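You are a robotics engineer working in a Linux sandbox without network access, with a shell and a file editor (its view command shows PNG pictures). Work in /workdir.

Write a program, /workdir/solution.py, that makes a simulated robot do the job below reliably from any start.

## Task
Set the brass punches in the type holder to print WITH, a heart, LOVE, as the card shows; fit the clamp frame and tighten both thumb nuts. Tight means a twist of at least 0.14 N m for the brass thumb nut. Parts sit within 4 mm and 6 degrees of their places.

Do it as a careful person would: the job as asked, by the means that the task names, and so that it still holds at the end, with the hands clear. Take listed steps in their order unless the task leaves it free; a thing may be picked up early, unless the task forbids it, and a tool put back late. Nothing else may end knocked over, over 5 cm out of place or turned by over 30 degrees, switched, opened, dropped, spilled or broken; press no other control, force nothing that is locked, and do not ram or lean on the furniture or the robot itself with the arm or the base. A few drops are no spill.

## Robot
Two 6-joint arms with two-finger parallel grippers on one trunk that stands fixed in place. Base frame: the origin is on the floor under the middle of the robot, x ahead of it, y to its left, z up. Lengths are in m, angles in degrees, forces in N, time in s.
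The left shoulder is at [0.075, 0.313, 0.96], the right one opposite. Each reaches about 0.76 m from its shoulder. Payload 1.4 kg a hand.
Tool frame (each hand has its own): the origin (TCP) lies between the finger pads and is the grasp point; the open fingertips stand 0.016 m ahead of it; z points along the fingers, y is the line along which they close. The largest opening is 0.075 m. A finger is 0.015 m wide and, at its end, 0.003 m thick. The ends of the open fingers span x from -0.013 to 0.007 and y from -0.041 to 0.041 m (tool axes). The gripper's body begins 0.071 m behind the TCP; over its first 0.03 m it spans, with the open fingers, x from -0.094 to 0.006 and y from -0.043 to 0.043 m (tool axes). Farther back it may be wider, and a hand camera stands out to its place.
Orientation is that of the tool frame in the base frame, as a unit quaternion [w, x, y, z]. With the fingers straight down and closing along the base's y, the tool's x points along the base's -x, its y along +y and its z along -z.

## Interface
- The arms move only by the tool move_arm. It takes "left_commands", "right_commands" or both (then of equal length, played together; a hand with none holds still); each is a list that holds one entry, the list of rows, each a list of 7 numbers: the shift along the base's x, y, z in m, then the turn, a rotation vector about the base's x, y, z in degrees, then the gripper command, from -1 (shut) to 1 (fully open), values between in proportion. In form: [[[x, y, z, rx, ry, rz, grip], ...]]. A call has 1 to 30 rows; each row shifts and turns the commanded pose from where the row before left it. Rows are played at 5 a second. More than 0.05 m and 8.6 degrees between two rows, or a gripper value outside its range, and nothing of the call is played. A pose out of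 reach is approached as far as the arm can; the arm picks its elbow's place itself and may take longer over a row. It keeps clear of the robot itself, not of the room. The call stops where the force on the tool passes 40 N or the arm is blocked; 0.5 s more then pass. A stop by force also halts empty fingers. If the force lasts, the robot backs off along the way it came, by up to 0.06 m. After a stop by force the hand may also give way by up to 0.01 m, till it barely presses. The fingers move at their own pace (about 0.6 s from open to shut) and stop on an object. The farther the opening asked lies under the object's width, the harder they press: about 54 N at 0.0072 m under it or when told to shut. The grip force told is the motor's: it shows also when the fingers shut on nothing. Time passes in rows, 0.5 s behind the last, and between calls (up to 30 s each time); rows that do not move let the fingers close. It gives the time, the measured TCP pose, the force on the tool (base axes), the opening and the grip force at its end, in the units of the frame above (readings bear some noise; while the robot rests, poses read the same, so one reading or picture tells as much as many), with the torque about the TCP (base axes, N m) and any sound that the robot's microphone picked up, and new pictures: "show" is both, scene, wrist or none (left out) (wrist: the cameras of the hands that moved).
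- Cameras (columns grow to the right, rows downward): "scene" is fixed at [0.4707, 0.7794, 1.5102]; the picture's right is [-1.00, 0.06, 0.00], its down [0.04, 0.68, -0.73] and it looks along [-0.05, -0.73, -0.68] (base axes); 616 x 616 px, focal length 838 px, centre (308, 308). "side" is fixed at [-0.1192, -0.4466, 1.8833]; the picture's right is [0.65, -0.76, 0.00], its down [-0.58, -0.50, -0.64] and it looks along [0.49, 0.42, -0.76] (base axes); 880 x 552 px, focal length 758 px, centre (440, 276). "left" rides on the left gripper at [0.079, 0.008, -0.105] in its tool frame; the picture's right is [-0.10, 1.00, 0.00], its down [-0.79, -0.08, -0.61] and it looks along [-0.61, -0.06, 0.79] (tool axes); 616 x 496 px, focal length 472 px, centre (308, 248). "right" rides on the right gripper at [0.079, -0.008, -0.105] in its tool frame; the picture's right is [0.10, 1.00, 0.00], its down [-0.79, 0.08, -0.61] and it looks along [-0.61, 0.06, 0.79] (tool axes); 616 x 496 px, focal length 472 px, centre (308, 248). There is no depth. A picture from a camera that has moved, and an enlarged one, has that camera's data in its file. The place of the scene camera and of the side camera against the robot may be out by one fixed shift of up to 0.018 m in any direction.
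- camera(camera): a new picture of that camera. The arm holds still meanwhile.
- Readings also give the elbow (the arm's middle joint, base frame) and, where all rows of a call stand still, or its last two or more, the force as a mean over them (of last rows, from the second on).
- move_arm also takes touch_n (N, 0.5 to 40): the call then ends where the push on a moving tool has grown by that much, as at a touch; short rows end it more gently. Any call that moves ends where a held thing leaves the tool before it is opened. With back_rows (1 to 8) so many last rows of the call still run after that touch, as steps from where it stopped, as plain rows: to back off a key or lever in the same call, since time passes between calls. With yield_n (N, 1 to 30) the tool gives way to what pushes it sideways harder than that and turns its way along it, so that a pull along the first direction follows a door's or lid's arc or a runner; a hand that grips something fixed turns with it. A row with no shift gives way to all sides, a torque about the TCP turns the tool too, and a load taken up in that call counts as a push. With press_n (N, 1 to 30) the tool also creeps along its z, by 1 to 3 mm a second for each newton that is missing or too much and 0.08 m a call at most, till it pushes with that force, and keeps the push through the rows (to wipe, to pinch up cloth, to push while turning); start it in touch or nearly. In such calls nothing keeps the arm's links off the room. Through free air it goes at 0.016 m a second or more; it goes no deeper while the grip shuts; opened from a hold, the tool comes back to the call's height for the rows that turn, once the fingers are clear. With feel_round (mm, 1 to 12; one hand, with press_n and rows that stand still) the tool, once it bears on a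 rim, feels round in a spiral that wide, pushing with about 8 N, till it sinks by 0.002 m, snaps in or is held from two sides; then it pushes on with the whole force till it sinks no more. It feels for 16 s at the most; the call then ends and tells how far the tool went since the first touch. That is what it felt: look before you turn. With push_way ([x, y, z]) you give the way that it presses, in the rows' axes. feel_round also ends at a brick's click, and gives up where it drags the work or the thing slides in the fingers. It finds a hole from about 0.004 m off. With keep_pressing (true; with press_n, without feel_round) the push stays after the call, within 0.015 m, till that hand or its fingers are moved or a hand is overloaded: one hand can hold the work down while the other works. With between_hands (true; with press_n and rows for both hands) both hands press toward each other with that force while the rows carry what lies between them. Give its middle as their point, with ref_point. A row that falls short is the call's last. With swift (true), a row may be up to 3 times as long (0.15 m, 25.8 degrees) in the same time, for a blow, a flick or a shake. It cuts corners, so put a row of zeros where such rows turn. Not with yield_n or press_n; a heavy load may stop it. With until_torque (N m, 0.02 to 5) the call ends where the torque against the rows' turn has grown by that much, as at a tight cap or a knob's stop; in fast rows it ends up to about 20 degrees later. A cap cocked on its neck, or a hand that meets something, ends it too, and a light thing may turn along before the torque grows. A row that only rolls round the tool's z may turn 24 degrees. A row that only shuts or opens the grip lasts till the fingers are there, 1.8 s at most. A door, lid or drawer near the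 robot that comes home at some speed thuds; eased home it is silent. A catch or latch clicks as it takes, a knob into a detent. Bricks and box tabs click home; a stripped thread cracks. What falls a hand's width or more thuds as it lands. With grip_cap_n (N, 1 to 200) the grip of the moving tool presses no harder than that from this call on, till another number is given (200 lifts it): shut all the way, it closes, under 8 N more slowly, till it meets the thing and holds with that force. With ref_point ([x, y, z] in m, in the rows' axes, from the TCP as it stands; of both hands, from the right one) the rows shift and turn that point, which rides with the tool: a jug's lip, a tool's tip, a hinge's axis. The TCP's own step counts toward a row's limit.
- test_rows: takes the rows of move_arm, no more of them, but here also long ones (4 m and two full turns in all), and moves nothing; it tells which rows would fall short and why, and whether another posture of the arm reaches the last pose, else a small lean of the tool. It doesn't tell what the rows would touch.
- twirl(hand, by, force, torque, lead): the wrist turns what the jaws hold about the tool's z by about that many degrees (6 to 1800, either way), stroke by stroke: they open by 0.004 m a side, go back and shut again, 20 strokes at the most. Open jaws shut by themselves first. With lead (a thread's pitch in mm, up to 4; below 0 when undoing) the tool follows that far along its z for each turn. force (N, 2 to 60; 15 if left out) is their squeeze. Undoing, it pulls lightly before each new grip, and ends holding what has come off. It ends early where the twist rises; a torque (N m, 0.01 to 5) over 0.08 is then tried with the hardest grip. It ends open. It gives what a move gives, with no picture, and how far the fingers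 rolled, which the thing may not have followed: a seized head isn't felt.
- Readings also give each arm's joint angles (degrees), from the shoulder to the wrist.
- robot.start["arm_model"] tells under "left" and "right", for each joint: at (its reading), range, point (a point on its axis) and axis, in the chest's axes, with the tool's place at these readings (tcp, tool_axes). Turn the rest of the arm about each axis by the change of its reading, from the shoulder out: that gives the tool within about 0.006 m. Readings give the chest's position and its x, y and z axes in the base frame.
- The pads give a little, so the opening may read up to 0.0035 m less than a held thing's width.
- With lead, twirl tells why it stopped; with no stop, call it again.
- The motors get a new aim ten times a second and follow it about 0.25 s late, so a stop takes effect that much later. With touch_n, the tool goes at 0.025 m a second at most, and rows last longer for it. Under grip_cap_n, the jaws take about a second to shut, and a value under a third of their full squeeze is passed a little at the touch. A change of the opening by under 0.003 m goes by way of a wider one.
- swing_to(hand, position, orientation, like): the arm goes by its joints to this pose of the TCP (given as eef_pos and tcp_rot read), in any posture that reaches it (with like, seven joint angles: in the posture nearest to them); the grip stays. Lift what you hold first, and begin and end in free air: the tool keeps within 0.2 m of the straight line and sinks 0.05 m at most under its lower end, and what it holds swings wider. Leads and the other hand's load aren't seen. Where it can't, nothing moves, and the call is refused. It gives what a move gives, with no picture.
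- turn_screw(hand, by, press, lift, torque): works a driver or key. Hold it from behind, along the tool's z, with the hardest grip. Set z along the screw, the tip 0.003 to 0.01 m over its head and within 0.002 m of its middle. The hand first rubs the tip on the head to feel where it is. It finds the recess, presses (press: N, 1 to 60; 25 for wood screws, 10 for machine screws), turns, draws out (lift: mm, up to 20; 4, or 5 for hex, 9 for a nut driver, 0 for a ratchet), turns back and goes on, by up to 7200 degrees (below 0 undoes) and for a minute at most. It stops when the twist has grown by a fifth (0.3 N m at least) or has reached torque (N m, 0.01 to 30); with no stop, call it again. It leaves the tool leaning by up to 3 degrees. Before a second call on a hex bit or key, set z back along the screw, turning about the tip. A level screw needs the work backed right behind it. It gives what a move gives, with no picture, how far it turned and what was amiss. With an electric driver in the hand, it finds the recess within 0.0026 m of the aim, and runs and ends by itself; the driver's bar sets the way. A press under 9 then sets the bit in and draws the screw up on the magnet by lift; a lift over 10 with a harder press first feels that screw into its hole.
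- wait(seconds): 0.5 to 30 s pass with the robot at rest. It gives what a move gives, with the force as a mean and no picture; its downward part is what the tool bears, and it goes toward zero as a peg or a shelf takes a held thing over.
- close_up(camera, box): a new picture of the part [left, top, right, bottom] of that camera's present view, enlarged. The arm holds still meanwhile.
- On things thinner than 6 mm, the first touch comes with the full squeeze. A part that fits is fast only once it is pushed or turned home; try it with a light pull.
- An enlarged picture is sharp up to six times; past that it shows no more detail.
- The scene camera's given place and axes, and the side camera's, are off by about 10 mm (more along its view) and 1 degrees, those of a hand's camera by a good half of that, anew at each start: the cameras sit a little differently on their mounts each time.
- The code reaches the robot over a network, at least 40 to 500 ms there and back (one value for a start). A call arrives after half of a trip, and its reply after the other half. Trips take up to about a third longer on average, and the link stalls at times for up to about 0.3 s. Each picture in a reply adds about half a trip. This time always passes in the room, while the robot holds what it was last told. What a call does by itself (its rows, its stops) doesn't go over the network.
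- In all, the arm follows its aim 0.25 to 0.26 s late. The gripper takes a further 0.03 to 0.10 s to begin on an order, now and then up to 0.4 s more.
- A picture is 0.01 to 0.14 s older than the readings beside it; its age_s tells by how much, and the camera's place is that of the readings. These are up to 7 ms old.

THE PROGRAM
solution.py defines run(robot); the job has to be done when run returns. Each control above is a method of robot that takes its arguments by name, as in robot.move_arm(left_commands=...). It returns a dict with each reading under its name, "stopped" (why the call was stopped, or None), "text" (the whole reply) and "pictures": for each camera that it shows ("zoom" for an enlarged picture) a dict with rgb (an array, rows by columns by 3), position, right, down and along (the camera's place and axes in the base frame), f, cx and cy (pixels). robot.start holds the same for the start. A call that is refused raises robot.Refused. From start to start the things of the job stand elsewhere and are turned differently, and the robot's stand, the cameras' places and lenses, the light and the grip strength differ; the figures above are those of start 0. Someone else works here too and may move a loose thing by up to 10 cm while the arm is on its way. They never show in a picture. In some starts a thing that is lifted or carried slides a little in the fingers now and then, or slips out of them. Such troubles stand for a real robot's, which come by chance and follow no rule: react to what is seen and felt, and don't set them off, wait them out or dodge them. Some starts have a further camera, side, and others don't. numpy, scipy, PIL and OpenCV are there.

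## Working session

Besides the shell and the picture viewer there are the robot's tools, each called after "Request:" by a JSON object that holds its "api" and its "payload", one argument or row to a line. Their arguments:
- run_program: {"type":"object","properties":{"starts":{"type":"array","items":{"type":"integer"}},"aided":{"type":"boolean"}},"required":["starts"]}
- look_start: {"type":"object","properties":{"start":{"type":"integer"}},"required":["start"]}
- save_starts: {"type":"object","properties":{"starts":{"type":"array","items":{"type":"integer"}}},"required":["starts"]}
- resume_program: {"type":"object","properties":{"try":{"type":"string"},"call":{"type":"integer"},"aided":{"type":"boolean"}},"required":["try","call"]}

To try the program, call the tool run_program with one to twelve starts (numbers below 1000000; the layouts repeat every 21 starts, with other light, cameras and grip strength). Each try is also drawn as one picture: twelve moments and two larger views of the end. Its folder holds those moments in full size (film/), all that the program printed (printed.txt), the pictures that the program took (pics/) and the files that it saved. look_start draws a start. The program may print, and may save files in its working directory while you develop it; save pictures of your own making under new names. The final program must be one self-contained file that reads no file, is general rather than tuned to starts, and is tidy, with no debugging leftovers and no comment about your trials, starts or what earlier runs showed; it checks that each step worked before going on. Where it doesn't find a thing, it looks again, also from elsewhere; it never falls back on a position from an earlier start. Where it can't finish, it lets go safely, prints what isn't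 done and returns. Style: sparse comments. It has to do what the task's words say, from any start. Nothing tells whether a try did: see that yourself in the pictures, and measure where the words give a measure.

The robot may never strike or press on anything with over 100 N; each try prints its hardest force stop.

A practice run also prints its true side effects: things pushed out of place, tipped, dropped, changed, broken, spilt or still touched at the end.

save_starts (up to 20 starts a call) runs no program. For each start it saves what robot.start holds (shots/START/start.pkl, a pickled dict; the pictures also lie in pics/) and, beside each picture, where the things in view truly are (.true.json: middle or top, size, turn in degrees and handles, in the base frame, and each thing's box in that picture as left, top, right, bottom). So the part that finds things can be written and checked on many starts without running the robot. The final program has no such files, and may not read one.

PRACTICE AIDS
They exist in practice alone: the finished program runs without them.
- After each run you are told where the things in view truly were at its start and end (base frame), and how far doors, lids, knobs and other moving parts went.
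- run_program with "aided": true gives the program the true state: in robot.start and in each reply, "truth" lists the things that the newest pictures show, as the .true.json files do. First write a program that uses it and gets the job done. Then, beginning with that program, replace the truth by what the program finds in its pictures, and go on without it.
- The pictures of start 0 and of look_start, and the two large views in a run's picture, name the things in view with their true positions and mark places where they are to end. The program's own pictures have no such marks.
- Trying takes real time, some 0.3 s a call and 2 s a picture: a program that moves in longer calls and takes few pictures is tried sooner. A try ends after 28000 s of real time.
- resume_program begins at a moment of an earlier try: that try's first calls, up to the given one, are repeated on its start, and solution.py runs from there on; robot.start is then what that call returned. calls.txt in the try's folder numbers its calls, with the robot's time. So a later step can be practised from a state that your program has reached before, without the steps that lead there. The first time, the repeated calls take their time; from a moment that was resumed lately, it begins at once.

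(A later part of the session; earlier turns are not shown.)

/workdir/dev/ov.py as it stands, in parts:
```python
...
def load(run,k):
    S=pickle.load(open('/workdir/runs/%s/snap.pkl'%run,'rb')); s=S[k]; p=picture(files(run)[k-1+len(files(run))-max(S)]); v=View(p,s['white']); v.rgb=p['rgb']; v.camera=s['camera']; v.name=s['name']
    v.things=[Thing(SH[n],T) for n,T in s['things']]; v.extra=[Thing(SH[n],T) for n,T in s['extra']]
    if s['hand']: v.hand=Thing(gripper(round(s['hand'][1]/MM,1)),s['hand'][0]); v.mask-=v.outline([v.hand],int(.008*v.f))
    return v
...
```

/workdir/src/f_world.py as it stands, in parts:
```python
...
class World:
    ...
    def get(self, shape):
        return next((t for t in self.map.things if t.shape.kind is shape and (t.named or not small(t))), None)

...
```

```bash
cd /workdir && cat src/h_job.py
```

```text
# ---------------------------------------------------------------- the job

TWIST = 0.22
SLIDES = [shift(x, 0, z) @ about(0.011 * Z, turn(Y, angle))
          for angle, z, x in grid([0, -10, 10, -22, 22], [0, 0.002, 0.005], [0, -0.002, 0.002])[1:]]
FACE, HOLES = 0.024 * Z, A([-STUD * X, STUD * X]) * MM


def seated(seat, goal):
    off = abs(apply(seat, FACE) - apply(goal, FACE))
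    return (off < A([4, 1.8, 2.8]) * MM).all() and norm(rotvec(seat @ inv(goal))) < 12


class Job:
    def __init__(self, robot):
        self.robot, self.world = robot, World(robot)
        self.map, self.planner, self.right = self.world.map, Planner(self.world), self.world.arms["right"]
        self.row, self.seats, self.nuts, self.tight, self.origin = [], [], {}, set(), None

    def loose(self, shape):
        """The loose things that are, or may be, of a shape; the likeliest first."""
        known = self.world.get(shape)
        if known or shape.radius > 0.03:
            return [known] * bool(known)
        maybe = [t for t in self.map.things if t.shape is shape or (shape.glyph and t.shape.glyph and not t.named)]
        return sorted(maybe, key=lambda t: abs(width_of(t.shape) - width_of(shape)) + 0.0005 * t.moves)

    def find(self, shape):
        for _ in range(3):
            if not self.loose(shape):
                self.world.survey(lambda: self.loose(shape))
        if not self.loose(shape):
            raise Trouble("a part is nowhere to be seen")
        return self.loose(shape)[0]

    def look(self, arm, thing):
        """Measures a thing afresh with a hand's camera; gives the view, or None if it does not show there."""
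        if thing not in self.map.things:
            return None
        self.map.loosen(thing, [0.002, 0.002, 0.0003, 0, 0, 0.0005 / thing.shape.radius])
        view = self.world.scan(arm.side, thing.middle, 0.05)
        return view if thing in view.seen else None

    def look_again(self, arm, thing):
        """Looks from higher up, and for a thing that does not show there, all round."""
        arm.travel(shift(z=0.05) @ arm.pose)
        view = self.look(arm, thing)
        if not view:
            self.map.remove(thing)
            self.world.scan(arm.side)
        return view

    def check_hold(self, arm, view):
        """Measures how the held thing sits in the fingers; tells whether it could."""
        tool = self.world.aim(view).hand.T
        slid = [tool @ slide @ arm.in_hand for slide in SLIDES]
        for freedom in (PINCHED, LOOSE):
            T = self.world.measure(view, arm.held, slid, freedom, tool[:3, :3])
            if T is not None:
                arm.in_hand = inv(tool) @ T
                return True
        return False

    # ------------------------------------------------------------ picking up and setting down

    def take(self, thing, plan):
        arm, grasp = plan.arm, plan.grasp
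        back, failure = shift(z=-HOVER * (1 if small(thing) else 1.5)), (thing, arm, grasp.kind)
        self.planner.failures[failure] += 0.02
        arm.asked = plan.spread if small(thing) else 0.075
        arm.travel(thing.T @ grasp.pick @ back)
        if not self.look(arm, thing):
            self.planner.failures[failure] += 0.4
            self.look_again(arm, thing)
            return False
        goal, arm.asked = thing.T @ grasp.pick, plan.spread
        off = between(arm.pose, goal @ back)
        if norm(off[:3]) > 0.008 or norm(off[3:]) > 0.1 or reach(arm.side, goal) < -3 or np.isinf(
                self.planner.crowding(thing, goal, grasp.width, plan.spread, 0.0005)):
            return False
        if arm.go(goal @ shift(z=-0.028), within=1.5) and arm.go(goal, within=(0.8, 1, 0.7)):
            arm.grip(0)
            if max(0.003, grasp.width - 0.006) < arm.opening < grasp.width + 0.009:
                self.map.remove(thing)
                self.origin = plan._replace(release=arm.pose @ inv(grasp.hold))
                arm.held, arm.in_hand, arm.least = thing, inv(grasp.hold), max(0.002, grasp.width - 0.0075)
                arm.push(0.028 * Z, step=0.007)
                return True
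            arm.grip(plan.spread)
        self.planner.failures[failure] += 0.5
        arm.go(goal @ back)
        return False

    def let_go(self, arm, gap=0.01):
        thing, arm.held = arm.held, None
        thing.T = arm.pose @ arm.in_hand
        arm.grip(min(0.075, arm.opening + 0.002 + gap))
        arm.go(arm.pose @ shift(z=-HOVER), step=0.008)
        return thing

    def set_down(self, plan, floor=TABLE):
        arm, thing = plan.arm, plan.arm.held
        arm.travel(shift(z=0.035) @ plan.release @ plan.grasp.hold)
        view = self.world.scan(arm.side, apply(plan.release, thing.shape.middle), 0.05)
        self.check_hold(arm, view)
        tools = [plan.release @ inv(arm.in_hand), plan.release @ plan.grasp.hold]
        tools = [grounded(thing.shape, tool @ arm.in_hand, floor - 0.0003) @ inv(arm.in_hand) for tool in tools]
        tool = tools[int(np.isinf(strain(arm.side, shift(z=0.002) @ tools[0])))]
        arm.go(shift(z=0.01) @ tool, within=3)
        arm.go(tool, 0.004, (3, 3, 1), 2)
        T = self.let_go(arm).T
        self.map.put(thing, flat(*T[:2, 3], heading(T[:3, 0]), floor) if tilt(T) < 45 else T)
        self.look(arm, thing)

    def put_back(self):
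        self.set_down(self.origin, max(TABLE, apply(self.origin.release, self.origin.arm.held.shape.corners)[:, 2].min()))

    def shuttle(self, thing):
        """Brings a small thing a step nearer to being fitted; if it is hemmed in, a neighbour goes first."""
        spares = [shape for name, shape in PUNCHES.items() if name not in ROW]
        others = [t for t in self.map.things if small(t) and t is not thing and t.moves < 6
                  and not (t.named and t.shape in spares) and norm(t.middle - thing.middle) < 0.16]
        for each in [thing] + sorted(others, key=lambda t: norm(t.middle - thing.middle) + 0.1 * t.moves):
            plan = each.moves < 9 and self.planner.shuttle(each)
            if plan:
                if self.take(each, plan):
                    each.moves += 1
                    self.set_down(plan)
                return
        raise Trouble("a part cannot be taken where it lies")

    def fetch(self, thing):
        """Takes a small thing as it is needed for fitting, or works toward that; tells whether it is in the hand."""
        ready = tilt(thing.T) < 14 and (thing.named or thing.shape is NUT)
        plans = self.planner.holds(self.right, thing, fitting_grasps(thing.shape)) if ready else []
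        if plans and plans[0].cost < 1:
            return self.take(thing, plans[0])
        self.shuttle(thing)
        return False

    # ------------------------------------------------------------ the steps

    def bring_holder(self, holder):
        planner = self.planner
        loose, (crowded,) = planner.in_the_way(planner.bench.T[None])
        if crowded.any():
            return self.shuttle(loose[crowded.argmax()])
        plan = planner.transfer(holder, planner.bench.T)
        if not plan:
            raise Trouble("the holder cannot be brought within reach")
        if self.take(holder, plan):
            self.set_down(plan)

    def sight(self, arm, holder):
        """Measures the holder, the end of its row and the held part in one view; tells whether the holder is there."""
        view = self.look(arm, holder)
        if view:
            self.check_hold(arm, view)
            for punch in self.row[-1:] * (holder.shape is HOLDER):
                T = self.world.measure(self.world.aim(view), punch)
                if T is not None:
                    self.world.fitted[punch][0, 3] = apply(inv(holder.T) @ T, FACE)[0]
        return bool(view)

    @staticmethod
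    def seat(arm, holder, goal, spiral):
        """Lowers the held part onto a pose in the holder, and feels for the way in if it hangs on a rim."""
        height = lambda: (inv(holder.T) @ arm.pose @ arm.in_hand)[2, 3] - goal[2, 3]
        arm.push(-(height() + 0.0005) * Z)
        if height() > 0.0023:
            arm.play([np.zeros(6)] * 30, press_n=6, feel_round=spiral, push_way=[0, 0, -1])
            arm.ahead = 0 * X
        return height() < 0.0023

    def set_punch(self, punch, holder):
        arm, fitted, width = self.right, self.world.fitted, width_of(punch.shape)
        flip = turn(Z, 0 if arm.in_hand[0, 0] > 0 else 180)
        gap = 0.0022 if len(self.row) < len(ROW) - 1 else 0.0013

        def goal(back, up=0.0):
            end = fitted[self.row[-1]][0, 3] - width_of(self.row[-1].shape) / 2 if self.row else POCKET_END * MM
            return shift(end - width / 2 - back, 0, POCKET_FLOOR * MM + up) @ flip

        tool = lambda back, up: holder.T @ goal(back, up) @ inv(arm.in_hand)
        arm.travel(tool(0.005, 0.034))
        for _ in range(3):
            if not self.sight(arm, holder) or reach(arm.side, tool(0, 0)) < -2 or tilt(tool(0, 0)) < 160:
                break
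            arm.go(tool(0.005, 0.028), within=1.5)
            arm.go(tool(gap + 0.0015, 0.009), within=2)
            self.sight(arm, holder)
            arm.go(tool(gap, 0.0075), within=(0.7, 0.4, 1.2))
            if self.seat(arm, holder, goal(gap), 3):
                self.pack(arm, holder, goal(0))
                self.let_go(arm, 0.008)
                return self.confirm_punch(punch, holder, goal(0))
            arm.go(tool(0.005, 0.034))
        self.put_back()

    @staticmethod
    def pack(arm, holder, goal):
        """Slides the held punch up to its neighbour, and so closes the row."""
        lack = lambda: goal[0, 3] - (inv(holder.T) @ arm.pose @ arm.in_hand)[0, 3]
        arm.push(0.001 * Z + (np.clip(lack(), 0, 0.004) + 0.003) * holder.T[:3, 0], step=0.0015)
        for _ in range(2):
            if lack() > -0.0005:
                arm.push(0.0015 * holder.T[:3, 0])

    def confirm_punch(self, punch, holder, goal):
        self.map.put(punch, punch.T, 0.0015)
        if not self.look(self.right, punch) and not self.look_again(self.right, punch):
            return
        seat = inv(holder.T) @ punch.T
        if seated(seat, goal):
            self.map.remove(punch)
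            self.world.fitted[punch] = shift(apply(seat, FACE)[0] - goal[0, 3]) @ goal
            self.row.append(punch)

    def check_row(self, holder):
        """Reads the whole row over; from a punch that is amiss on, it has to be set anew."""
        world, found = self.world, {}
        for x, y, z in ((25, 0, 70), (-35, 0, 70), (0, 8, 85), (-50, -8, 60), (35, -8, 60)):
            self.right.travel(holder.T @ tips_at(x, y, z, 180))
            view = self.look(self.right, holder)
            for punch in (p for p in self.row if view and p not in found and view.inside(p.middle, 70)):
                T, goal = world.measure(world.aim(view), punch), world.fitted[punch]
                if T is not None and seated(inv(holder.T) @ T, goal):
                    found[punch] = shift(apply(inv(holder.T) @ T, FACE)[0] - goal[0, 3]) @ goal
            if len(found) == len(ROW):
                self.seats, world.fitted = [(punch.shape, found[punch]) for punch in self.row], {}
                holder.shape = world.base = holder_shape(self.seats, kind=HOLDER)
                return
        if not view:
            return self.look_again(self.right, holder)
        while any(punch not in found for punch in self.row):
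            punch = self.row.pop()
            self.map.put(punch, holder.T @ world.fitted.pop(punch))
        world.scan("right")

    def fit_frame(self, frame, holder):
        seat = shift(z=FRAME_SEAT * MM)
        plan = self.planner.transfer(frame, holder.T @ shift(z=0.004) @ seat)
        if not plan:
            raise Trouble("the frame cannot be brought onto the holder")
        if not self.take(frame, plan):
            return
        arm = plan.arm
        tool = lambda up: holder.T @ shift(z=up) @ seat @ inv(arm.in_hand)
        arm.travel(tool(0.04))
        for _ in range(3):
            if not self.sight(arm, holder):
                break
            arm.go(tool(0.026), within=1.5)
            self.sight(arm, holder)
            arm.go(tool(0.0205), within=(0.8, 0.5, 1.5))
            if self.seat(arm, holder, shift(z=0.0085) @ seat, 5):
                self.seat(arm, holder, shift(z=0.0015) @ seat, 3)
                self.let_go(arm, 0.012)
                return self.confirm_frame(arm, frame, holder, seat)
            arm.go(tool(0.035))
        self.put_back()

    def confirm_frame(self, arm, frame, holder, seat):
        world = self.world
        view = self.look(arm, holder) or world.view(arm.side)
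        frame.T = holder.T @ seat
        raised = [frame.T @ shift(z=z) @ turn(Y, pitch) for z, pitch in ((0.007, 4), (0.007, -4), (0.015, 0))]
        for freedom in (ROCKING, LOOSE):
            T = world.measure(view, frame, raised, freedom, holder.T[:3, :3])
            if T is not None:
                if norm(apply(T, HOLES) - apply(frame.T, HOLES), axis=1).max() < 0.0045:
                    world.clamped = True
                    holder.shape = world.base = holder_shape(self.seats, True, HOLDER)
                else:
                    frame.floor = None
                    self.map.put(frame, T)
                return

    def set_nut(self, nut, holder, stud):
        arm = self.right
        spins = turn(Z, np.arange(0, 360, 10))
        tools = holder.T @ shift(stud * MM, 0, STUD_TOP * MM) @ spins @ inv(arm.in_hand)
        spin = spins[np.argmin(strain("right", tools) + abs(joints("right", tools)[:, 5]) / 1000)]
        tool = lambda up: holder.T @ shift(stud * MM, 0, STUD_TOP * MM + up) @ spin @ inv(arm.in_hand)
        arm.travel(tool(0.02))
        if not self.sight(arm, holder):
            return self.put_back()
        arm.go(tool(0.006), within=1.5)
        self.sight(arm, holder)
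        arm.go(tool(0.002), within=(0.5, 0.5, 1.2))
        arm.push(-0.006 * Z)
        self.nuts[stud] = nut

    def step(self):
        """Does the next thing that is needed; tells whether there was any."""
        world, planner = self.world, self.planner
        holder = self.find(HOLDER)
        off_bench = lambda: not planner.bench or gap_between(HOLDER, holder.T, planner.bench.T) > 0.015
        if off_bench():
            if not world.clamped:
                self.find(FRAME)
            planner.choose_bench()
        if off_bench():
            self.bring_holder(holder)
        elif len(self.row) < len(ROW):
            punch = self.find(PUNCHES[ROW[len(self.row)]])
            if self.fetch(punch):
                self.set_punch(punch, holder)
        elif holder.shape is HOLDER:
            self.check_row(holder)
        elif not world.clamped:
            self.fit_frame(self.find(FRAME), holder)
        elif len(self.nuts) < 1:
            nut = self.find(NUT)
            if self.fetch(nut):
                self.set_nut(nut, holder, next(stud for stud in (STUD, -STUD) if stud not in self.nuts))
        else:
            return False
        return True

    def recover(self):
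        for arm in self.world.arms.values():
            if arm.held:
                arm.held = None
                arm.travel(shift(z=0.04) @ arm.pose)
                arm.grip(0.075)
                self.world.scan(arm.side)

    def begin(self):
        for arm in self.world.arms.values():
            self.world.calibrate(arm)
        self.world.chart_table(self.world.survey())

    def work(self, more=lambda: True):
        for _ in range(150):
            try:
                if not more() or not self.step():
                    return
            except Slipped:
                self.recover()
```

```bash
cd /workdir && cat dev/tail.py dev/jobtail.py dev/y2.py dev/y4.py dev/t.sh dev/ov.py
```

```text
# ================================================================ development only
import pickle, time, traceback
np.set_printoptions(linewidth=200,suppress=True,precision=4)
NAME={v:k for k,v in PUNCHES.items()}; NAME.update({NUT:'nut',HOLDER:'holder',FRAME:'frame',BOARD:'board',CARD:'card',REST:'rest'})
LOG=[]; LINES=[]; NPIC=[0]; NOW=[0.]
def say(*a):
    LINES.append('%3d p%-3d %5.0f '%(len(LOG),NPIC[0],NOW[0])+' '.join(('%.2f'%x if isinstance(x,(float,np.floating)) else str(x)) for x in a))
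def mm(v): return np.round(np.asarray(v)*1e3,1)
def nm(t): return NAME.get(t.shape.kind,'?')+('' if t.named or t.shape.glyph is None else '?')
def ps(T): return '%s yaw %.1f tilt %.1f'%(mm(place(T)),heading(T[:3,0]),tilt(T))
class Spy:
    def __init__(s,r): s.r=r; s.start=r.start; s.Refused=r.Refused
    def __getattr__(s,n):
        def call(**k):
            try: r=getattr(s.r,n)(**k)
            except s.Refused as e: LOG.append((n,k,{'refused':str(e)})); say('REFUSED',n,str(e)[:200]); raise
            LOG.append((n,k,{a:({c:{x:y for x,y in p.items() if x!='rgb'} for c,p in b.items()} if a=='pictures' else b) for a,b in r.items()}))
            NPIC[0]+=len(r.get('pictures') or {}); NOW[0]=r.get('t',NOW[0])
            ex=[l for l in r['text'].split('\n') if l.strip() and not l.startswith(('t:','left_','right_','chest','zoom','The picture')) and 'joints allow' not in l and n not in('close_up','camera')]
            if ex or r.get('stopped'): say('   ##',n,r.get('stopped'),[e[:420] for e in ex if not e.startswith("stopped")])
            return r
        return call
def wrap(cls,name,before=None,after=None):
    f=getattr(cls,name)
    def g(*a,**k):
        if before: before(*a,**k)
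        r=f(*a,**k)
        if after: after(r,*a,**k)
        return r
    setattr(cls,name,g)
WORLD=[]
wrap(World,'__init__',after=lambda r,s,*a: WORLD.append(s))
wrap(World,'record',before=lambda s,v,t,f: setattr(s,'_was',(t.T.copy(),t in s.map.things)),after=lambda r,s,v,t,f: (f.shape.radius>.03 or not s._was[1] or norm(place(t.T)-place(s._was[0]))>.001) and say('  saw' if s._was[1] else '  NEW',v.name[0],nm(t),ps(t.T),'d',mm(place(t.T)-place(s._was[0])),'sup',f.support,'tint',f.tint,'let',float(f.letter),'sh',f.share))
wrap(World,'track',after=lambda r,s,v,t,least=0: r or least or say('  miss',v.name[0],nm(t)))
wrap(World,'calibrate',after=lambda r,s,a: say('mount',a.side,mm(place(a.mount)-place(a.given_mount)),rotvec(a.mount@inv(a.given_mount)).round(2)))
def dump():
    w=WORLD[-1]
    for t in w.map.things: say('MAP',nm(t),ps(t.T))
    for h in SHOULDER:
        e=w.map.of(h); say(h,'dq',np.degrees(e[:6]).round(1),'sag',(e[6:12]*1e3).round(1),'shift',mm(e[18:21]),'cam',np.degrees(e[21:24]).round(2),'foot',mm(e[24:27]),np.degrees(e[27:29]).round(1),'link',mm(e[30:]))
def guarded(main):
    def run(robot):
        t0=time.process_time()
        try: main(Spy(robot))
        except Exception: print(traceback.format_exc()[-900:]); say(traceback.format_exc())
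        finally:
            if WORLD: dump()
            if getattr(robot,'replay',False) is not True:
                open('trace.txt','w').write('\n'.join(LINES)+'\n'); pickle.dump((LOG,{k:v for k,v in robot.start.items()}),open('log.pkl','wb')); pickle.dump(SNAP,open('snap.pkl','wb'))
            print('calls',len(LOG),'pics',NPIC[0],'t',NOW[0],'cpu %.0f'%(time.process_time()-t0))
    return run
SNAP={}
def snap(v,extra=()):
    w=WORLD[-1]; w.aim(v)
    SNAP[v.index]=dict(camera=v.camera,name=v.name,white=w.white[v.name],hand=v.hand and (v.hand.T,v.opening),things=[(NAME.get(t.shape.kind),t.T.copy()) for t in v.things],extra=[(NAME.get(t.shape.kind),t.T.copy()) for t in extra])
def _viewed(v,s,*a,**k): v.index=NPIC[0]; snap(v)
wrap(World,'view',after=_viewed)
wrap(World,'scan',after=lambda v,s,*a,**k: snap(v))
wrap(World,'measure',after=lambda r,s,v,*a,**k: snap(v,[s.last_fit]))
import io
JOB=[]; CK={}
SHAPES={id(k):v for k,v in NAME.items()}
def freeze(job):
    class P(pickle.Pickler):
        def persistent_id(s,o):
            if isinstance(o,Shape) and (o.kind is o): return SHAPES.get(id(o),'x')
            if isinstance(o,Spy): return 'robot'
            if isinstance(o,type) and o.__name__ in CLASSES: return 'cls'+o.__name__
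    b=io.BytesIO(); P(b).dump(job); return b.getvalue()
CLASSES={c.__name__:c for c in (Job,World,Map,Arm,Planner,Thing,Fit,Plan,Shape)}
def thaw(data,robot):
    class U(pickle.Unpickler):
        def persistent_load(s,k): return robot if k=='robot' else CLASSES[k[3:]] if k.startswith('cls') else {v:q for q,v in NAME.items()}.get(k)
    return U(io.BytesIO(data)).load()
def gs(p,t): return '%s lean %.0f slant %.0f w%.1f sp%.0f k%d c%.2f'%(p.arm.side,180-tilt(t.T@p.grasp.pick),norm(rotvec(p.grasp.pick@inv(p.grasp.hold))),p.grasp.width*1e3,p.spread*1e3,p.grasp.kind,p.cost)
def checkpoint(job):
    job.world.last_fit=None; CK[BASE[0]+len(LOG)]=freeze(job); say('CK',BASE[0]+len(LOG))
BASE=[0]
wrap(Job,'step',before=checkpoint)
wrap(Job,'take',before=lambda s,t,p: say('TAKE',nm(t),ps(t.T),gs(p,t),'' if p.release is None else '-> '+ps(p.release)),after=lambda r,s,t,p: say('  took' if r else '  NOT TAKEN','op',p.arm.opening*1e3))
wrap(Job,'check_hold',before=lambda s,a,v: setattr(s,'_ih',a.in_hand),after=lambda r,s,a,v: say('  hold',r,'d',mm(place(a.in_hand)-place(s._ih)),rotvec(a.in_hand@inv(s._ih)).round(1),'sup',s.world.last_fit.support,'let',float(s.world.last_fit.letter),'sh',s.world.last_fit.share))
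wrap(Job,'set_punch',before=lambda s,p,h: say('SET',nm(p)),after=lambda r,s,p,h: say('  set',nm(p),ps(s.world.fitted[p]) if p in s.world.fitted else 'FAILED '+ps(inv(h.T)@p.T)))
wrap(Job,'recover',before=lambda s: say('SLIPPED'))
wrap(Job,'put_back',before=lambda s: say('PUT BACK'))
wrap(Job,'confirm_frame',after=lambda r,s,a,f,h,seat: say('  frame',s.world.clamped,ps(inv(h.T)@s.world.last_fit.T),s.world.last_fit.support))
wrap(Planner,'choose_bench',after=lambda r,s: say('BENCH',ps(s.bench.T),r))
def _rel(a):
    h=a.world.holder
    return '' if not (a.held and h and h.distance(place(a.pose))<.04) else 'in holder %s %s'%(mm(place(inv(h.T)@a.pose@a.in_hand)),rotvec(inv(h.T)@a.pose@a.in_hand).round(1))
wrap(Arm,'go',before=lambda a,T,*x,**k: setattr(a,'_n',len(LOG)),after=lambda r,a,T,*x,**k: say('    go',r,'n',len(LOG)-a._n,'err',mm(place(a.pose)-place(T)),'%.1f'%norm(rotvec(a.pose@inv(T))),'F',a.force.round(),_rel(a)))
wrap(Arm,'push',after=lambda r,a,*d,**k: say('    push',mm(d).tolist(),'F',a.force.round(),_rel(a)))
def finish():
    pickle.dump(CK,open('ck.pkl','wb'))
def resumed(robot,run,call):
    job=thaw(pickle.load(open('/workdir/runs/%s/ck.pkl'%run,'rb'))[call],robot); BASE[0]=call; WORLD.append(job.world)
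    job.world.__dict__.setdefault('clamped',False)
    for a in job.world.arms.values():
        a.__dict__.setdefault('ahead',0*X)
        if a.side+'_eef_pos' in robot.start: a.note(robot.start)
    return job
wrap(Job,'check_row',after=lambda r,s,h: say('  row',len(s.row),[mm(T[0,3]) for _,T in s.seats]))
def truth(word):
    T=next((r[2]['truth'] for r in LOG[::-1] if r[2].get('truth')),[])
    return [(t['name'],t.get('centre'),t.get('yaw'),t.get('tilt')) for t in T if word in t['name']]
def main(robot):
    job=Job(robot)
    try:
        job.begin(); job.work(lambda: len(LOG)<1100)
        checkpoint(job)
    finally: finish()
run=guarded(main)
def main(robot):
    job=resumed(robot,'018_start1',593); w=job.world; arm=job.right
    try:
        for k in range(2): job.step()
        holder=w.holder; nut=min(job.loose(NUT),key=lambda t:t.T[0,3]); job.fetch(nut)
        G=tips_at(0,0,2.5,0)
        tools=holder.T@shift(STUD*MM,0,0)@turn(Z,-np.arange(0,720,7.5))@G
        ok=reach('right',shift(z=.025)@tools)>7
        runs=np.split(np.arange(len(ok)),np.flatnonzero(np.diff(ok))+1); best=max((r for r in runs if ok[r[0]]),key=len); tools=tools[best]
        say('stroke',len(tools)*7.5)
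        at=lambda z,k=0: shift(z=z*MM)@tools[k]
        def st(tag,r=None,pic=True):
            if pic: w.view('right')
            m=LOG[-1][2].get('right_moment') if r is None else r['right_moment']
            say(tag,ps(inv(w.holder.T)@arm.pose@inv(G)),arm.opening*1e3,arm.force,m,[t[1:] for t in truth('nut') if t[1][2]>.77] if pic else '',joints('right',arm.read)[5].round(1))
        arm.travel(at(52)); job.sight(arm,holder); arm.go(at(36),within=1.5); job.sight(arm,holder)
        arm.go(shift(z=.0315)@tools[0]@inv(G)@turn(Z,heading((G@arm.in_hand)[:3,0]))@inv(arm.in_hand),within=(.5,.5,1.2))
        arm.push(-.007*Z); st('placed'); arm.held=None
        arm.grip(0,grip_cap_n=18)
        d=place(arm.pose)-place(tools[0]); arm.ahead=0*X
        r=arm.follow(shift(z=d[2])@tools[1:],until_torque=.15); st('first',r)
        arm.push(.006*Z); st('pulled')
        for k in range(18):
            arm.grip(.034); arm.follow(shift(z=.0198)@tools[-2::-1]); arm.go(at(19.8),within=1.2,tries=2)
            arm.grip(0); r=arm.follow(shift(z=.0198)@tools[1:],until_torque=.15); st('stroke %d'%k,r)
            if r['stopped']: break
        arm.grip(.034); arm.go(at(19.8,10),within=1.2,tries=3); arm.grip(0,grip_cap_n=200); st('gripped')
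        zt=np.r_[0,0,0,arm.read[:3,2]]
        for k in range(22):
            r=arm.play([zt*(1.5 if k<12 else 4),np.zeros(6),np.zeros(6)]); st('twist',r,k%2)
        arm.grip(.034); st('end')
    finally: finish()
run=guarded(main)
#!/bin/bash
# t.sh RUN [skip] [n] : trace without routine sightings
grep -v "MAP\| dq \|saw . holder\|saw . board\|saw . card\|miss . card\|miss . board" runs/$1/trace.txt | tail -n +${2:-1} | head -${3:-70} | cut -c1-${4:-420}
"ov.py RUN scale cols idx... : pictures (index = pN of the trace) with the map drawn over them -> v/m.png"
import sys; sys.path[:0]=['/workdir/dev']
from dv import *
SH={v:k for k,v in NAME.items()}
def files(run): return [f for f in sorted(glob.glob('/workdir/runs/%s/pics/*.png'%run),key=lambda f:int(f.split('/')[-1].split('_')[0])) if '/000_' not in f]
def load(run,k):
    S=pickle.load(open('/workdir/runs/%s/snap.pkl'%run,'rb')); s=S[k]; p=picture(files(run)[k-1+len(files(run))-max(S)]); v=View(p,s['white']); v.rgb=p['rgb']; v.camera=s['camera']; v.name=s['name']
    v.things=[Thing(SH[n],T) for n,T in s['things']]; v.extra=[Thing(SH[n],T) for n,T in s['extra']]
    if s['hand']: v.hand=Thing(gripper(round(s['hand'][1]/MM,1)),s['hand'][0]); v.mask-=v.outline([v.hand],int(.008*v.f))
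    return v
def paint(v,things,S=1,col=(255,0,255),img=None,gamma=.7):
    if img is None: img=cv2.resize(np.uint8(255*(v.rgb/255)**gamma),None,fx=S,fy=S,interpolation=cv2.INTER_CUBIC if S>=1 else cv2.INTER_AREA)
    for t in things:
        if not hasattr(t.shape,'dots'): continue
        P=apply(t.T,t.shape.edges(apply(inv(t.T),v.eye))[0])
        if t is not v.hand: P=P[v.shows(P,next((q for q in v.things if q.shape is t.shape and norm(q.middle-t.middle)<.015),t))]
        for u in (v.project(P)+.5)*S-.5:
            if abs(u).max()<1e4: cv2.circle(img,(int(round(u[0])),int(round(u[1]))),int(S>1.4),col,-1)
    return img
def sheet(ims,cols):
    h=max(i.shape[0] for i in ims); w=max(i.shape[1] for i in ims); ims=[np.pad(i,((0,h-i.shape[0]),(0,w-i.shape[1]),(0,0))) for i in ims]; ims+=[0*ims[0]]*(-len(ims)%cols)
    cv2.imwrite('/workdir/v/m.png',np.vstack([np.hstack(ims[k:k+cols]) for k in range(0,len(ims),cols)])[...,::-1])
if __name__=='__main__':
    run,S,cols=sys.argv[1],float(sys.argv[2]),int(sys.argv[3]); ims=[]
    for k in sys.argv[4:]:
        v=load(run,int(k.rstrip('n'))); im=paint(v,[] if k[-1]=='n' else v.things+[v.hand]*bool(v.hand),S)
        if k[-1]!='n': paint(v,v.extra,S,(0,255,0),im)
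        cv2.putText(im,k,(5,22),0,.8,(255,255,0),2); ims.append(im)
    sheet(ims,cols)
```

```bash
cd /workdir && grep -n "stroke\|first\|pulled\|placed\|twist\|gripped\|end " runs/026_start1/trace.txt | cut -c1-230 | head -60; python - <<'E'
import pickle,numpy as np,re
LOG,start=pickle.load(open('runs/018_start0/log.pkl','rb'))
for s in ('left','right'):
    print(s,[j['range'] for j in start['arm_model'][s]['joints']] if 'joints' in start['arm_model'][s] else start['arm_model'][s].keys())
n=0
for i,(name,k,r) in enumerate(LOG):
    if 'text' in r and ('reach' in r['text'] or 'stretched' in r['text']):
        side='left' if 'left_commands' in k else 'right'
        l=[x for x in r['text'].split('\n') if 'reach' in x or 'stretched' in x]
        n+=1
        if n<16: print(i,side,r.get('stopped'),r[side+'_joint angles'],l[0][:200])
print(n)
E
```

```text
19: 24 p4     958    ## move_arm stopped in row 30 (right hand): it sank and bears again, or is held from two sides; the commanded pose is now the measured one ['the right tool went since the first touch: [-0.0025, 0.0035, -0.0134
30: 39 p6     978 stroke 232.50
38: 51 p9     991 placed [101.8   2.3  30.7] yaw -157.9 tilt 1.9 19.80 [-0.2 -0.5  1.6] None [([0.385, -0.365, 0.795], -8.0, 2)] -104.80
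39: 55 p10   1003 first [101.4  -1.8  27.8] yaw -22.6 tilt 0.5 20.20 [ 5.  -1.3 -5.2] [0.08, 0.16, 0.07] [([0.382, -0.361, 0.792], 127.0, 0)] 105.20
41: 57 p11   1004 pulled [101.6  -4.   30.6] yaw -22.7 tilt 0.9 20.20 [ -1.7   0.6 -11.3] None [([0.379, -0.36, 0.794], 127.0, 1)] 105.30
43: 65 p12   1027 stroke 0 [116.6 -30.   20.8] yaw -24.9 tilt 6.9 0.00 [ 2.8 -1.9 -0.2] [0.06, 0.01, 0.03] [([0.378, -0.361, 0.791], 23.0, 0)] 104.30
45: 73 p13   1051 stroke 1 [98.8 -3.9 20.2] yaw -21.0 tilt 2.8 20.70 [ 0.4 -2.8  3.5] [-0.07, -0.16, 0.06] [([0.379, -0.361, 0.791], 164.0, 0)] 104.20
47: 81 p14   1073 stroke 2 [112.7 -19.1  20. ] yaw -24.2 tilt 4.6 0.00 [ 3.2 -2.5 -1.8] [0.03, 0.05, 0.05] [([0.378, -0.361, 0.79], 42.0, 0)] 104.50
49: 90 p15   1098 stroke 3 [98.4 -4.2 19.8] yaw -20.9 tilt 2.4 20.90 [ 0.  -3.1  3.2] [-0.05, -0.11, 0.1] [([0.378, -0.361, 0.79], -151.0, 0)] 103.60
51: 98 p16   1120 stroke 4 [116.9 -13.3  19.6] yaw -24.5 tilt 5.7 0.00 [ 1.5 -4.7  0.8] [-0.05, 0.03, 0.0] [([0.376, -0.361, 0.789], 64.0, 0)] 105.20
53:106 p17   1143 stroke 5 [109.8 -33.7  20.4] yaw -25.3 tilt 8.2 0.00 [ 0.5 -1.4  0.8] [0.07, 0.02, 0.05] [([0.376, -0.361, 0.789], -34.0, 0)] 107.20
55:114 p18   1168 stroke 6 [119.  -18.7  20.9] yaw -24.7 tilt 6.2 0.00 [-2.9  2.2  0.6] [0.05, 0.0, 0.03] [([0.376, -0.361, 0.789], -80.0, 0)] 102.60
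57:122 p19   1190 stroke 7 [123.1 -13.3  19.5] yaw -24.7 tilt 6.5 0.00 [ 2.3 -1.1 -1.5] [0.01, 0.01, 0.04] [([0.376, -0.361, 0.789], 126.0, 0)] 101.00
59:130 p20   1213 stroke 8 [124.  -18.9  18.7] yaw -24.4 tilt 6.9 0.00 [ 2.5 -2.  -2.1] [0.03, 0.04, 0.05] [([0.376, -0.361, 0.788], 45.0, 0)] 100.60
61:138 p21   1236 stroke 9 [99.7 -3.9 20.2] yaw -21.1 tilt 3.5 21.30 [ 1.7 -2.3  3.5] [-0.14, -0.13, 0.07] [([0.379, -0.361, 0.788], -176.0, 0)] 103.40
63:146 p22   1258 stroke 10 [113.  -17.9  19.7] yaw -24.3 tilt 4.7 0.00 [-2.4 -0.2 -0.3] [-0.08, -0.03, 0.02] [([0.378, -0.361, 0.787], 51.0, 0)] 105.00
65:155 p23   1283 stroke 11 [99.6 -4.1 20.1] yaw -21.4 tilt 2.5 20.50 [ 1.7 -3.   2.8] [-0.19, -0.17, 0.05] [([0.379, -0.361, 0.787], -125.0, 0)] 104.50
67:163 p24   1306 stroke 12 [114.  -17.1  19.8] yaw -24.4 tilt 4.9 0.00 [-2.1 -2.3 -0.9] [0.03, -0.08, 0.07] [([0.378, -0.362, 0.787], 97.0, 0)] 105.00
69:171 p25   1329 stroke 13 [115.1 -37.7  19. ] yaw -25.2 tilt 8.2 0.00 [ 2.4 -1.7 -2.1] [0.04, 0.05, 0.05] [([0.377, -0.362, 0.786], 63.0, 0)] 105.40
71:179 p26   1352 stroke 14 [99.3 -4.3 20.2] yaw -21.2 tilt 3.1 20.70 [-0.8 -3.5  6.4] [-0.09, -0.23, 0.04] [([0.378, -0.362, 0.786], -127.0, 0)] 103.80
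73:187 p27   1375 stroke 15 [115.7 -15.6  20.7] yaw -24.7 tilt 5.4 0.00 [ 1.8 -3.3  0.4] [0.07, 0.01, 0.06] [([0.377, -0.362, 0.786], 148.0, 0)] 104.70
75:195 p28   1397 stroke 16 [122.8 -18.4  20.5] yaw -24.5 tilt 6.2 0.00 [ 2.3 -3.5 -0.6] [0.0, 0.08, 0.05] [([0.377, -0.362, 0.786], 92.0, 0)] 101.30
78:202 p29   1410 stroke 17 [100.7  -5.3  19.9] yaw 177.3 tilt 1.6 20.50 [ 4.1 -1.3  0.8] [-0.02, 0.0, -0.05] [([0.377, -0.362, 0.786], 76.0, 0)] -79.90
80:207 p30   1416 gripped [98.7 -1.  19.5] yaw 127.4 tilt 0.0 20.70 [0.6 0.9 0. ] None [([0.377, -0.362, 0.786], 76.0, 0)] -33.60
81:208 p30   1417 twist [98.7 -1.  19.5] yaw 126.9 tilt 0.0 20.70 [1.4 0.5 0.5] [-0.01, 0.04, 0.2]  -33.10
82:210 p31   1418 twist [98.7 -0.7 19.6] yaw 125.6 tilt 0.1 20.70 [4.3 0.5 2.5] [0.15, 0.2, 0.21] [([0.377, -0.362, 0.786], 75.0, 0)] -31.90
83:211 p31   1419 twist [98.9 -0.8 19.6] yaw 124.3 tilt 0.1 20.70 [-3.6  1.5 -0.5] [0.0, 0.03, 0.22]  -30.80
84:213 p32   1420 twist [99.1 -0.7 19.5] yaw 122.8 tilt 0.1 20.50 [-3.4  0.   0.4] [-0.03, -0.02, 0.25] [([0.377, -0.362, 0.786], 72.0, 0)] -29.50
85:214 p32   1422 twist [99.1 -0.8 19.6] yaw 121.5 tilt 0.2 20.50 [-3.8  0.9  1.2] [0.1, 0.09, 0.27]  -28.30
86:216 p33   1423 twist [99.1 -0.5 19.5] yaw 119.9 tilt 0.1 20.50 [-4.7  1.  -1. ] [0.13, 0.07, 0.23] [([0.377, -0.362, 0.786], 69.0, 0)] -26.80
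87:217 p33   1424 twist [99.8 -0.4 19.2] yaw 118.7 tilt 0.2 20.50 [5.7 0.8 2.9] [0.08, 0.24, 0.3]  -25.90
88:219 p34   1425 twist [100.   -0.3  19.5] yaw 117.1 tilt 0.2 20.50 [-3.5  0.8  1.4] [0.07, 0.14, 0.26] [([0.377, -0.362, 0.786], 66.0, 0)] -24.50
89:220 p34   1427 twist [99.5 -0.2 19.5] yaw 115.6 tilt 0.2 20.50 [-5.2 -0.6  0.2] [0.28, 0.03, 0.28]  -23.00
90:222 p35   1428 twist [100.3  -0.2  19.5] yaw 114.0 tilt 0.1 20.50 [-3.8  1.1  0.7] [0.07, 0.1, 0.28] [([0.377, -0.362, 0.786], 63.0, 0)] -21.80
91:223 p35   1429 twist [100.4  -0.2  19.4] yaw 112.6 tilt 0.1 20.50 [-1.8  1.1  1.1] [-0.08, 0.06, 0.31]  -20.60
92:225 p36   1430 twist [100.3  -0.3  19.6] yaw 111.1 tilt 0.1 20.50 [-2.9  1.7 -0.4] [-0.02, 0.09, 0.35] [([0.377, -0.362, 0.786], 60.0, 0)] -19.20
93:226 p36   1432 twist [100.7  -0.   19.4] yaw 107.4 tilt 0.2 20.50 [-4.4  0.3  2.1] [0.03, 0.12, 0.33]  -16.00
94:228 p37   1433 twist [101.1  -0.3  19.1] yaw 104.1 tilt 0.3 20.50 [1.8 0.3 3.8] [0.1, 0.16, 0.45] [([0.377, -0.362, 0.786], 53.0, 0)] -13.10
95:229 p37   1434 twist [100.8   0.1  19.4] yaw 100.5 tilt 0.3 20.50 [-1.7 -1.5  2.9] [0.35, 0.05, 0.43]  -9.90
96:231 p38   1435 twist [101.4   0.2  19. ] yaw 96.7 tilt 0.2 20.50 [ 0.6 -0.6  3. ] [0.32, 0.01, 0.51] [([0.377, -0.362, 0.786], 46.0, 0)] -6.60
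97:232 p38   1437 twist [101.8   0.3  19.2] yaw 92.9 tilt 0.3 20.50 [-1.7 -0.6  2.5] [0.32, -0.1, 0.5]  -3.20
98:234 p39   1438 twist [102.1   0.2  18.6] yaw 89.1 tilt 0.5 20.70 [ 4.  -2.5  8.2] [0.3, 0.08, 0.55] [([0.377, -0.362, 0.785], 39.0, 0)] 0.20
99:235 p39   1439 twist [102.6   0.8  19.1] yaw 84.7 tilt 0.5 20.70 [ 3.5 -1.1 11.4] [0.15, 0.11, 0.56]  4.10
100:237 p40   1440 twist [102.6   0.9  19. ] yaw 79.3 tilt 0.6 20.00 [ 2.6 -1.1  5.3] [0.12, 0.01, 0.31] [([0.377, -0.362, 0.785], 35.0, 0)] 9.00
101:238 p40   1442 twist [103.1   1.2  18.9] yaw 75.6 tilt 0.7 19.80 [ 0.1 -2.   8.8] [0.14, -0.1, 0.39]  12.20
102:240 p41   1443 twist [104.2   1.7  18.9] yaw 71.8 tilt 0.8 19.60 [ 1.7 -1.6  9.9] [0.19, -0.1, 0.39] [([0.377, -0.362, 0.785], 35.0, 0)] 15.50
103:242 p42   1444 end [105.4   1.   18.8] yaw 70.0 tilt 1.1 34.30 [ 1.3 -3.1  7.9] None [([0.377, -0.362, 0.785], 35.0, 0)] 17.00
left dict_keys(['at', 'range', 'point', 'axis', 'slides', 'tcp', 'tool_axes'])
right dict_keys(['at', 'range', 'point', 'axis', 'slides', 'tcp', 'tool_axes'])
93 left None [29.2, 74.2, 0.0, 16.9, 88.4, 94.2, 51.5] left hand out of reach, approached as far as the arm can: row 3 (row 3: joint 4 at its end (1 is at the shoulder); short by 0.01 m and 0.0 degrees)
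102 left None [31.1, 70.8, 0.0, 16.2, 84.2, 87.0, -12.2] left hand out of reach, approached as far as the arm can: row 8 (row 8: joint 4 at its end (1 is at the shoulder); short by 0.004 m and 6.0 degrees)
105 left None [31.2, 70.6, 0.0, 14.8, 85.5, 87.2, -12.1] left hand out of reach, approached as far as the arm can: row 2 (row 2: joint 4 at its end (1 is at the shoulder); short by 0.011 m and 0.0 degrees)
302 left None [-0.4, 83.3, 0.0, 16.8, 50.2, 60.9, -38.9] left hand out of reach, approached as far as the arm can: row 3 (row 3: the arm is stretched; short by 0.009 m and 0.0 degrees)
309 left None [-0.1, 83.6, 0.0, 18.9, 50.1, 61.9, -38.0] left hand out of reach, approached as far as the arm can: row 3 (row 3: the arm is stretched; short by 0.007 m and 0.0 degrees)
416 left None [14.1, 82.0, 0.0, 19.2, 47.5, 89.3, -2.9] left hand out of reach, approached as far as the arm can: row 2 (row 2: the arm is stretched; short by 0.003 m and 0.0 degrees)
467 left None [-4.3, 74.9, 0.0, 16.5, 73.3, 86.6, -13.8] left hand out of reach, approached as far as the arm can: row 3 (row 3: the arm can't take that pose from this posture; short by 0.013 m and 0.0 degrees)
7
```

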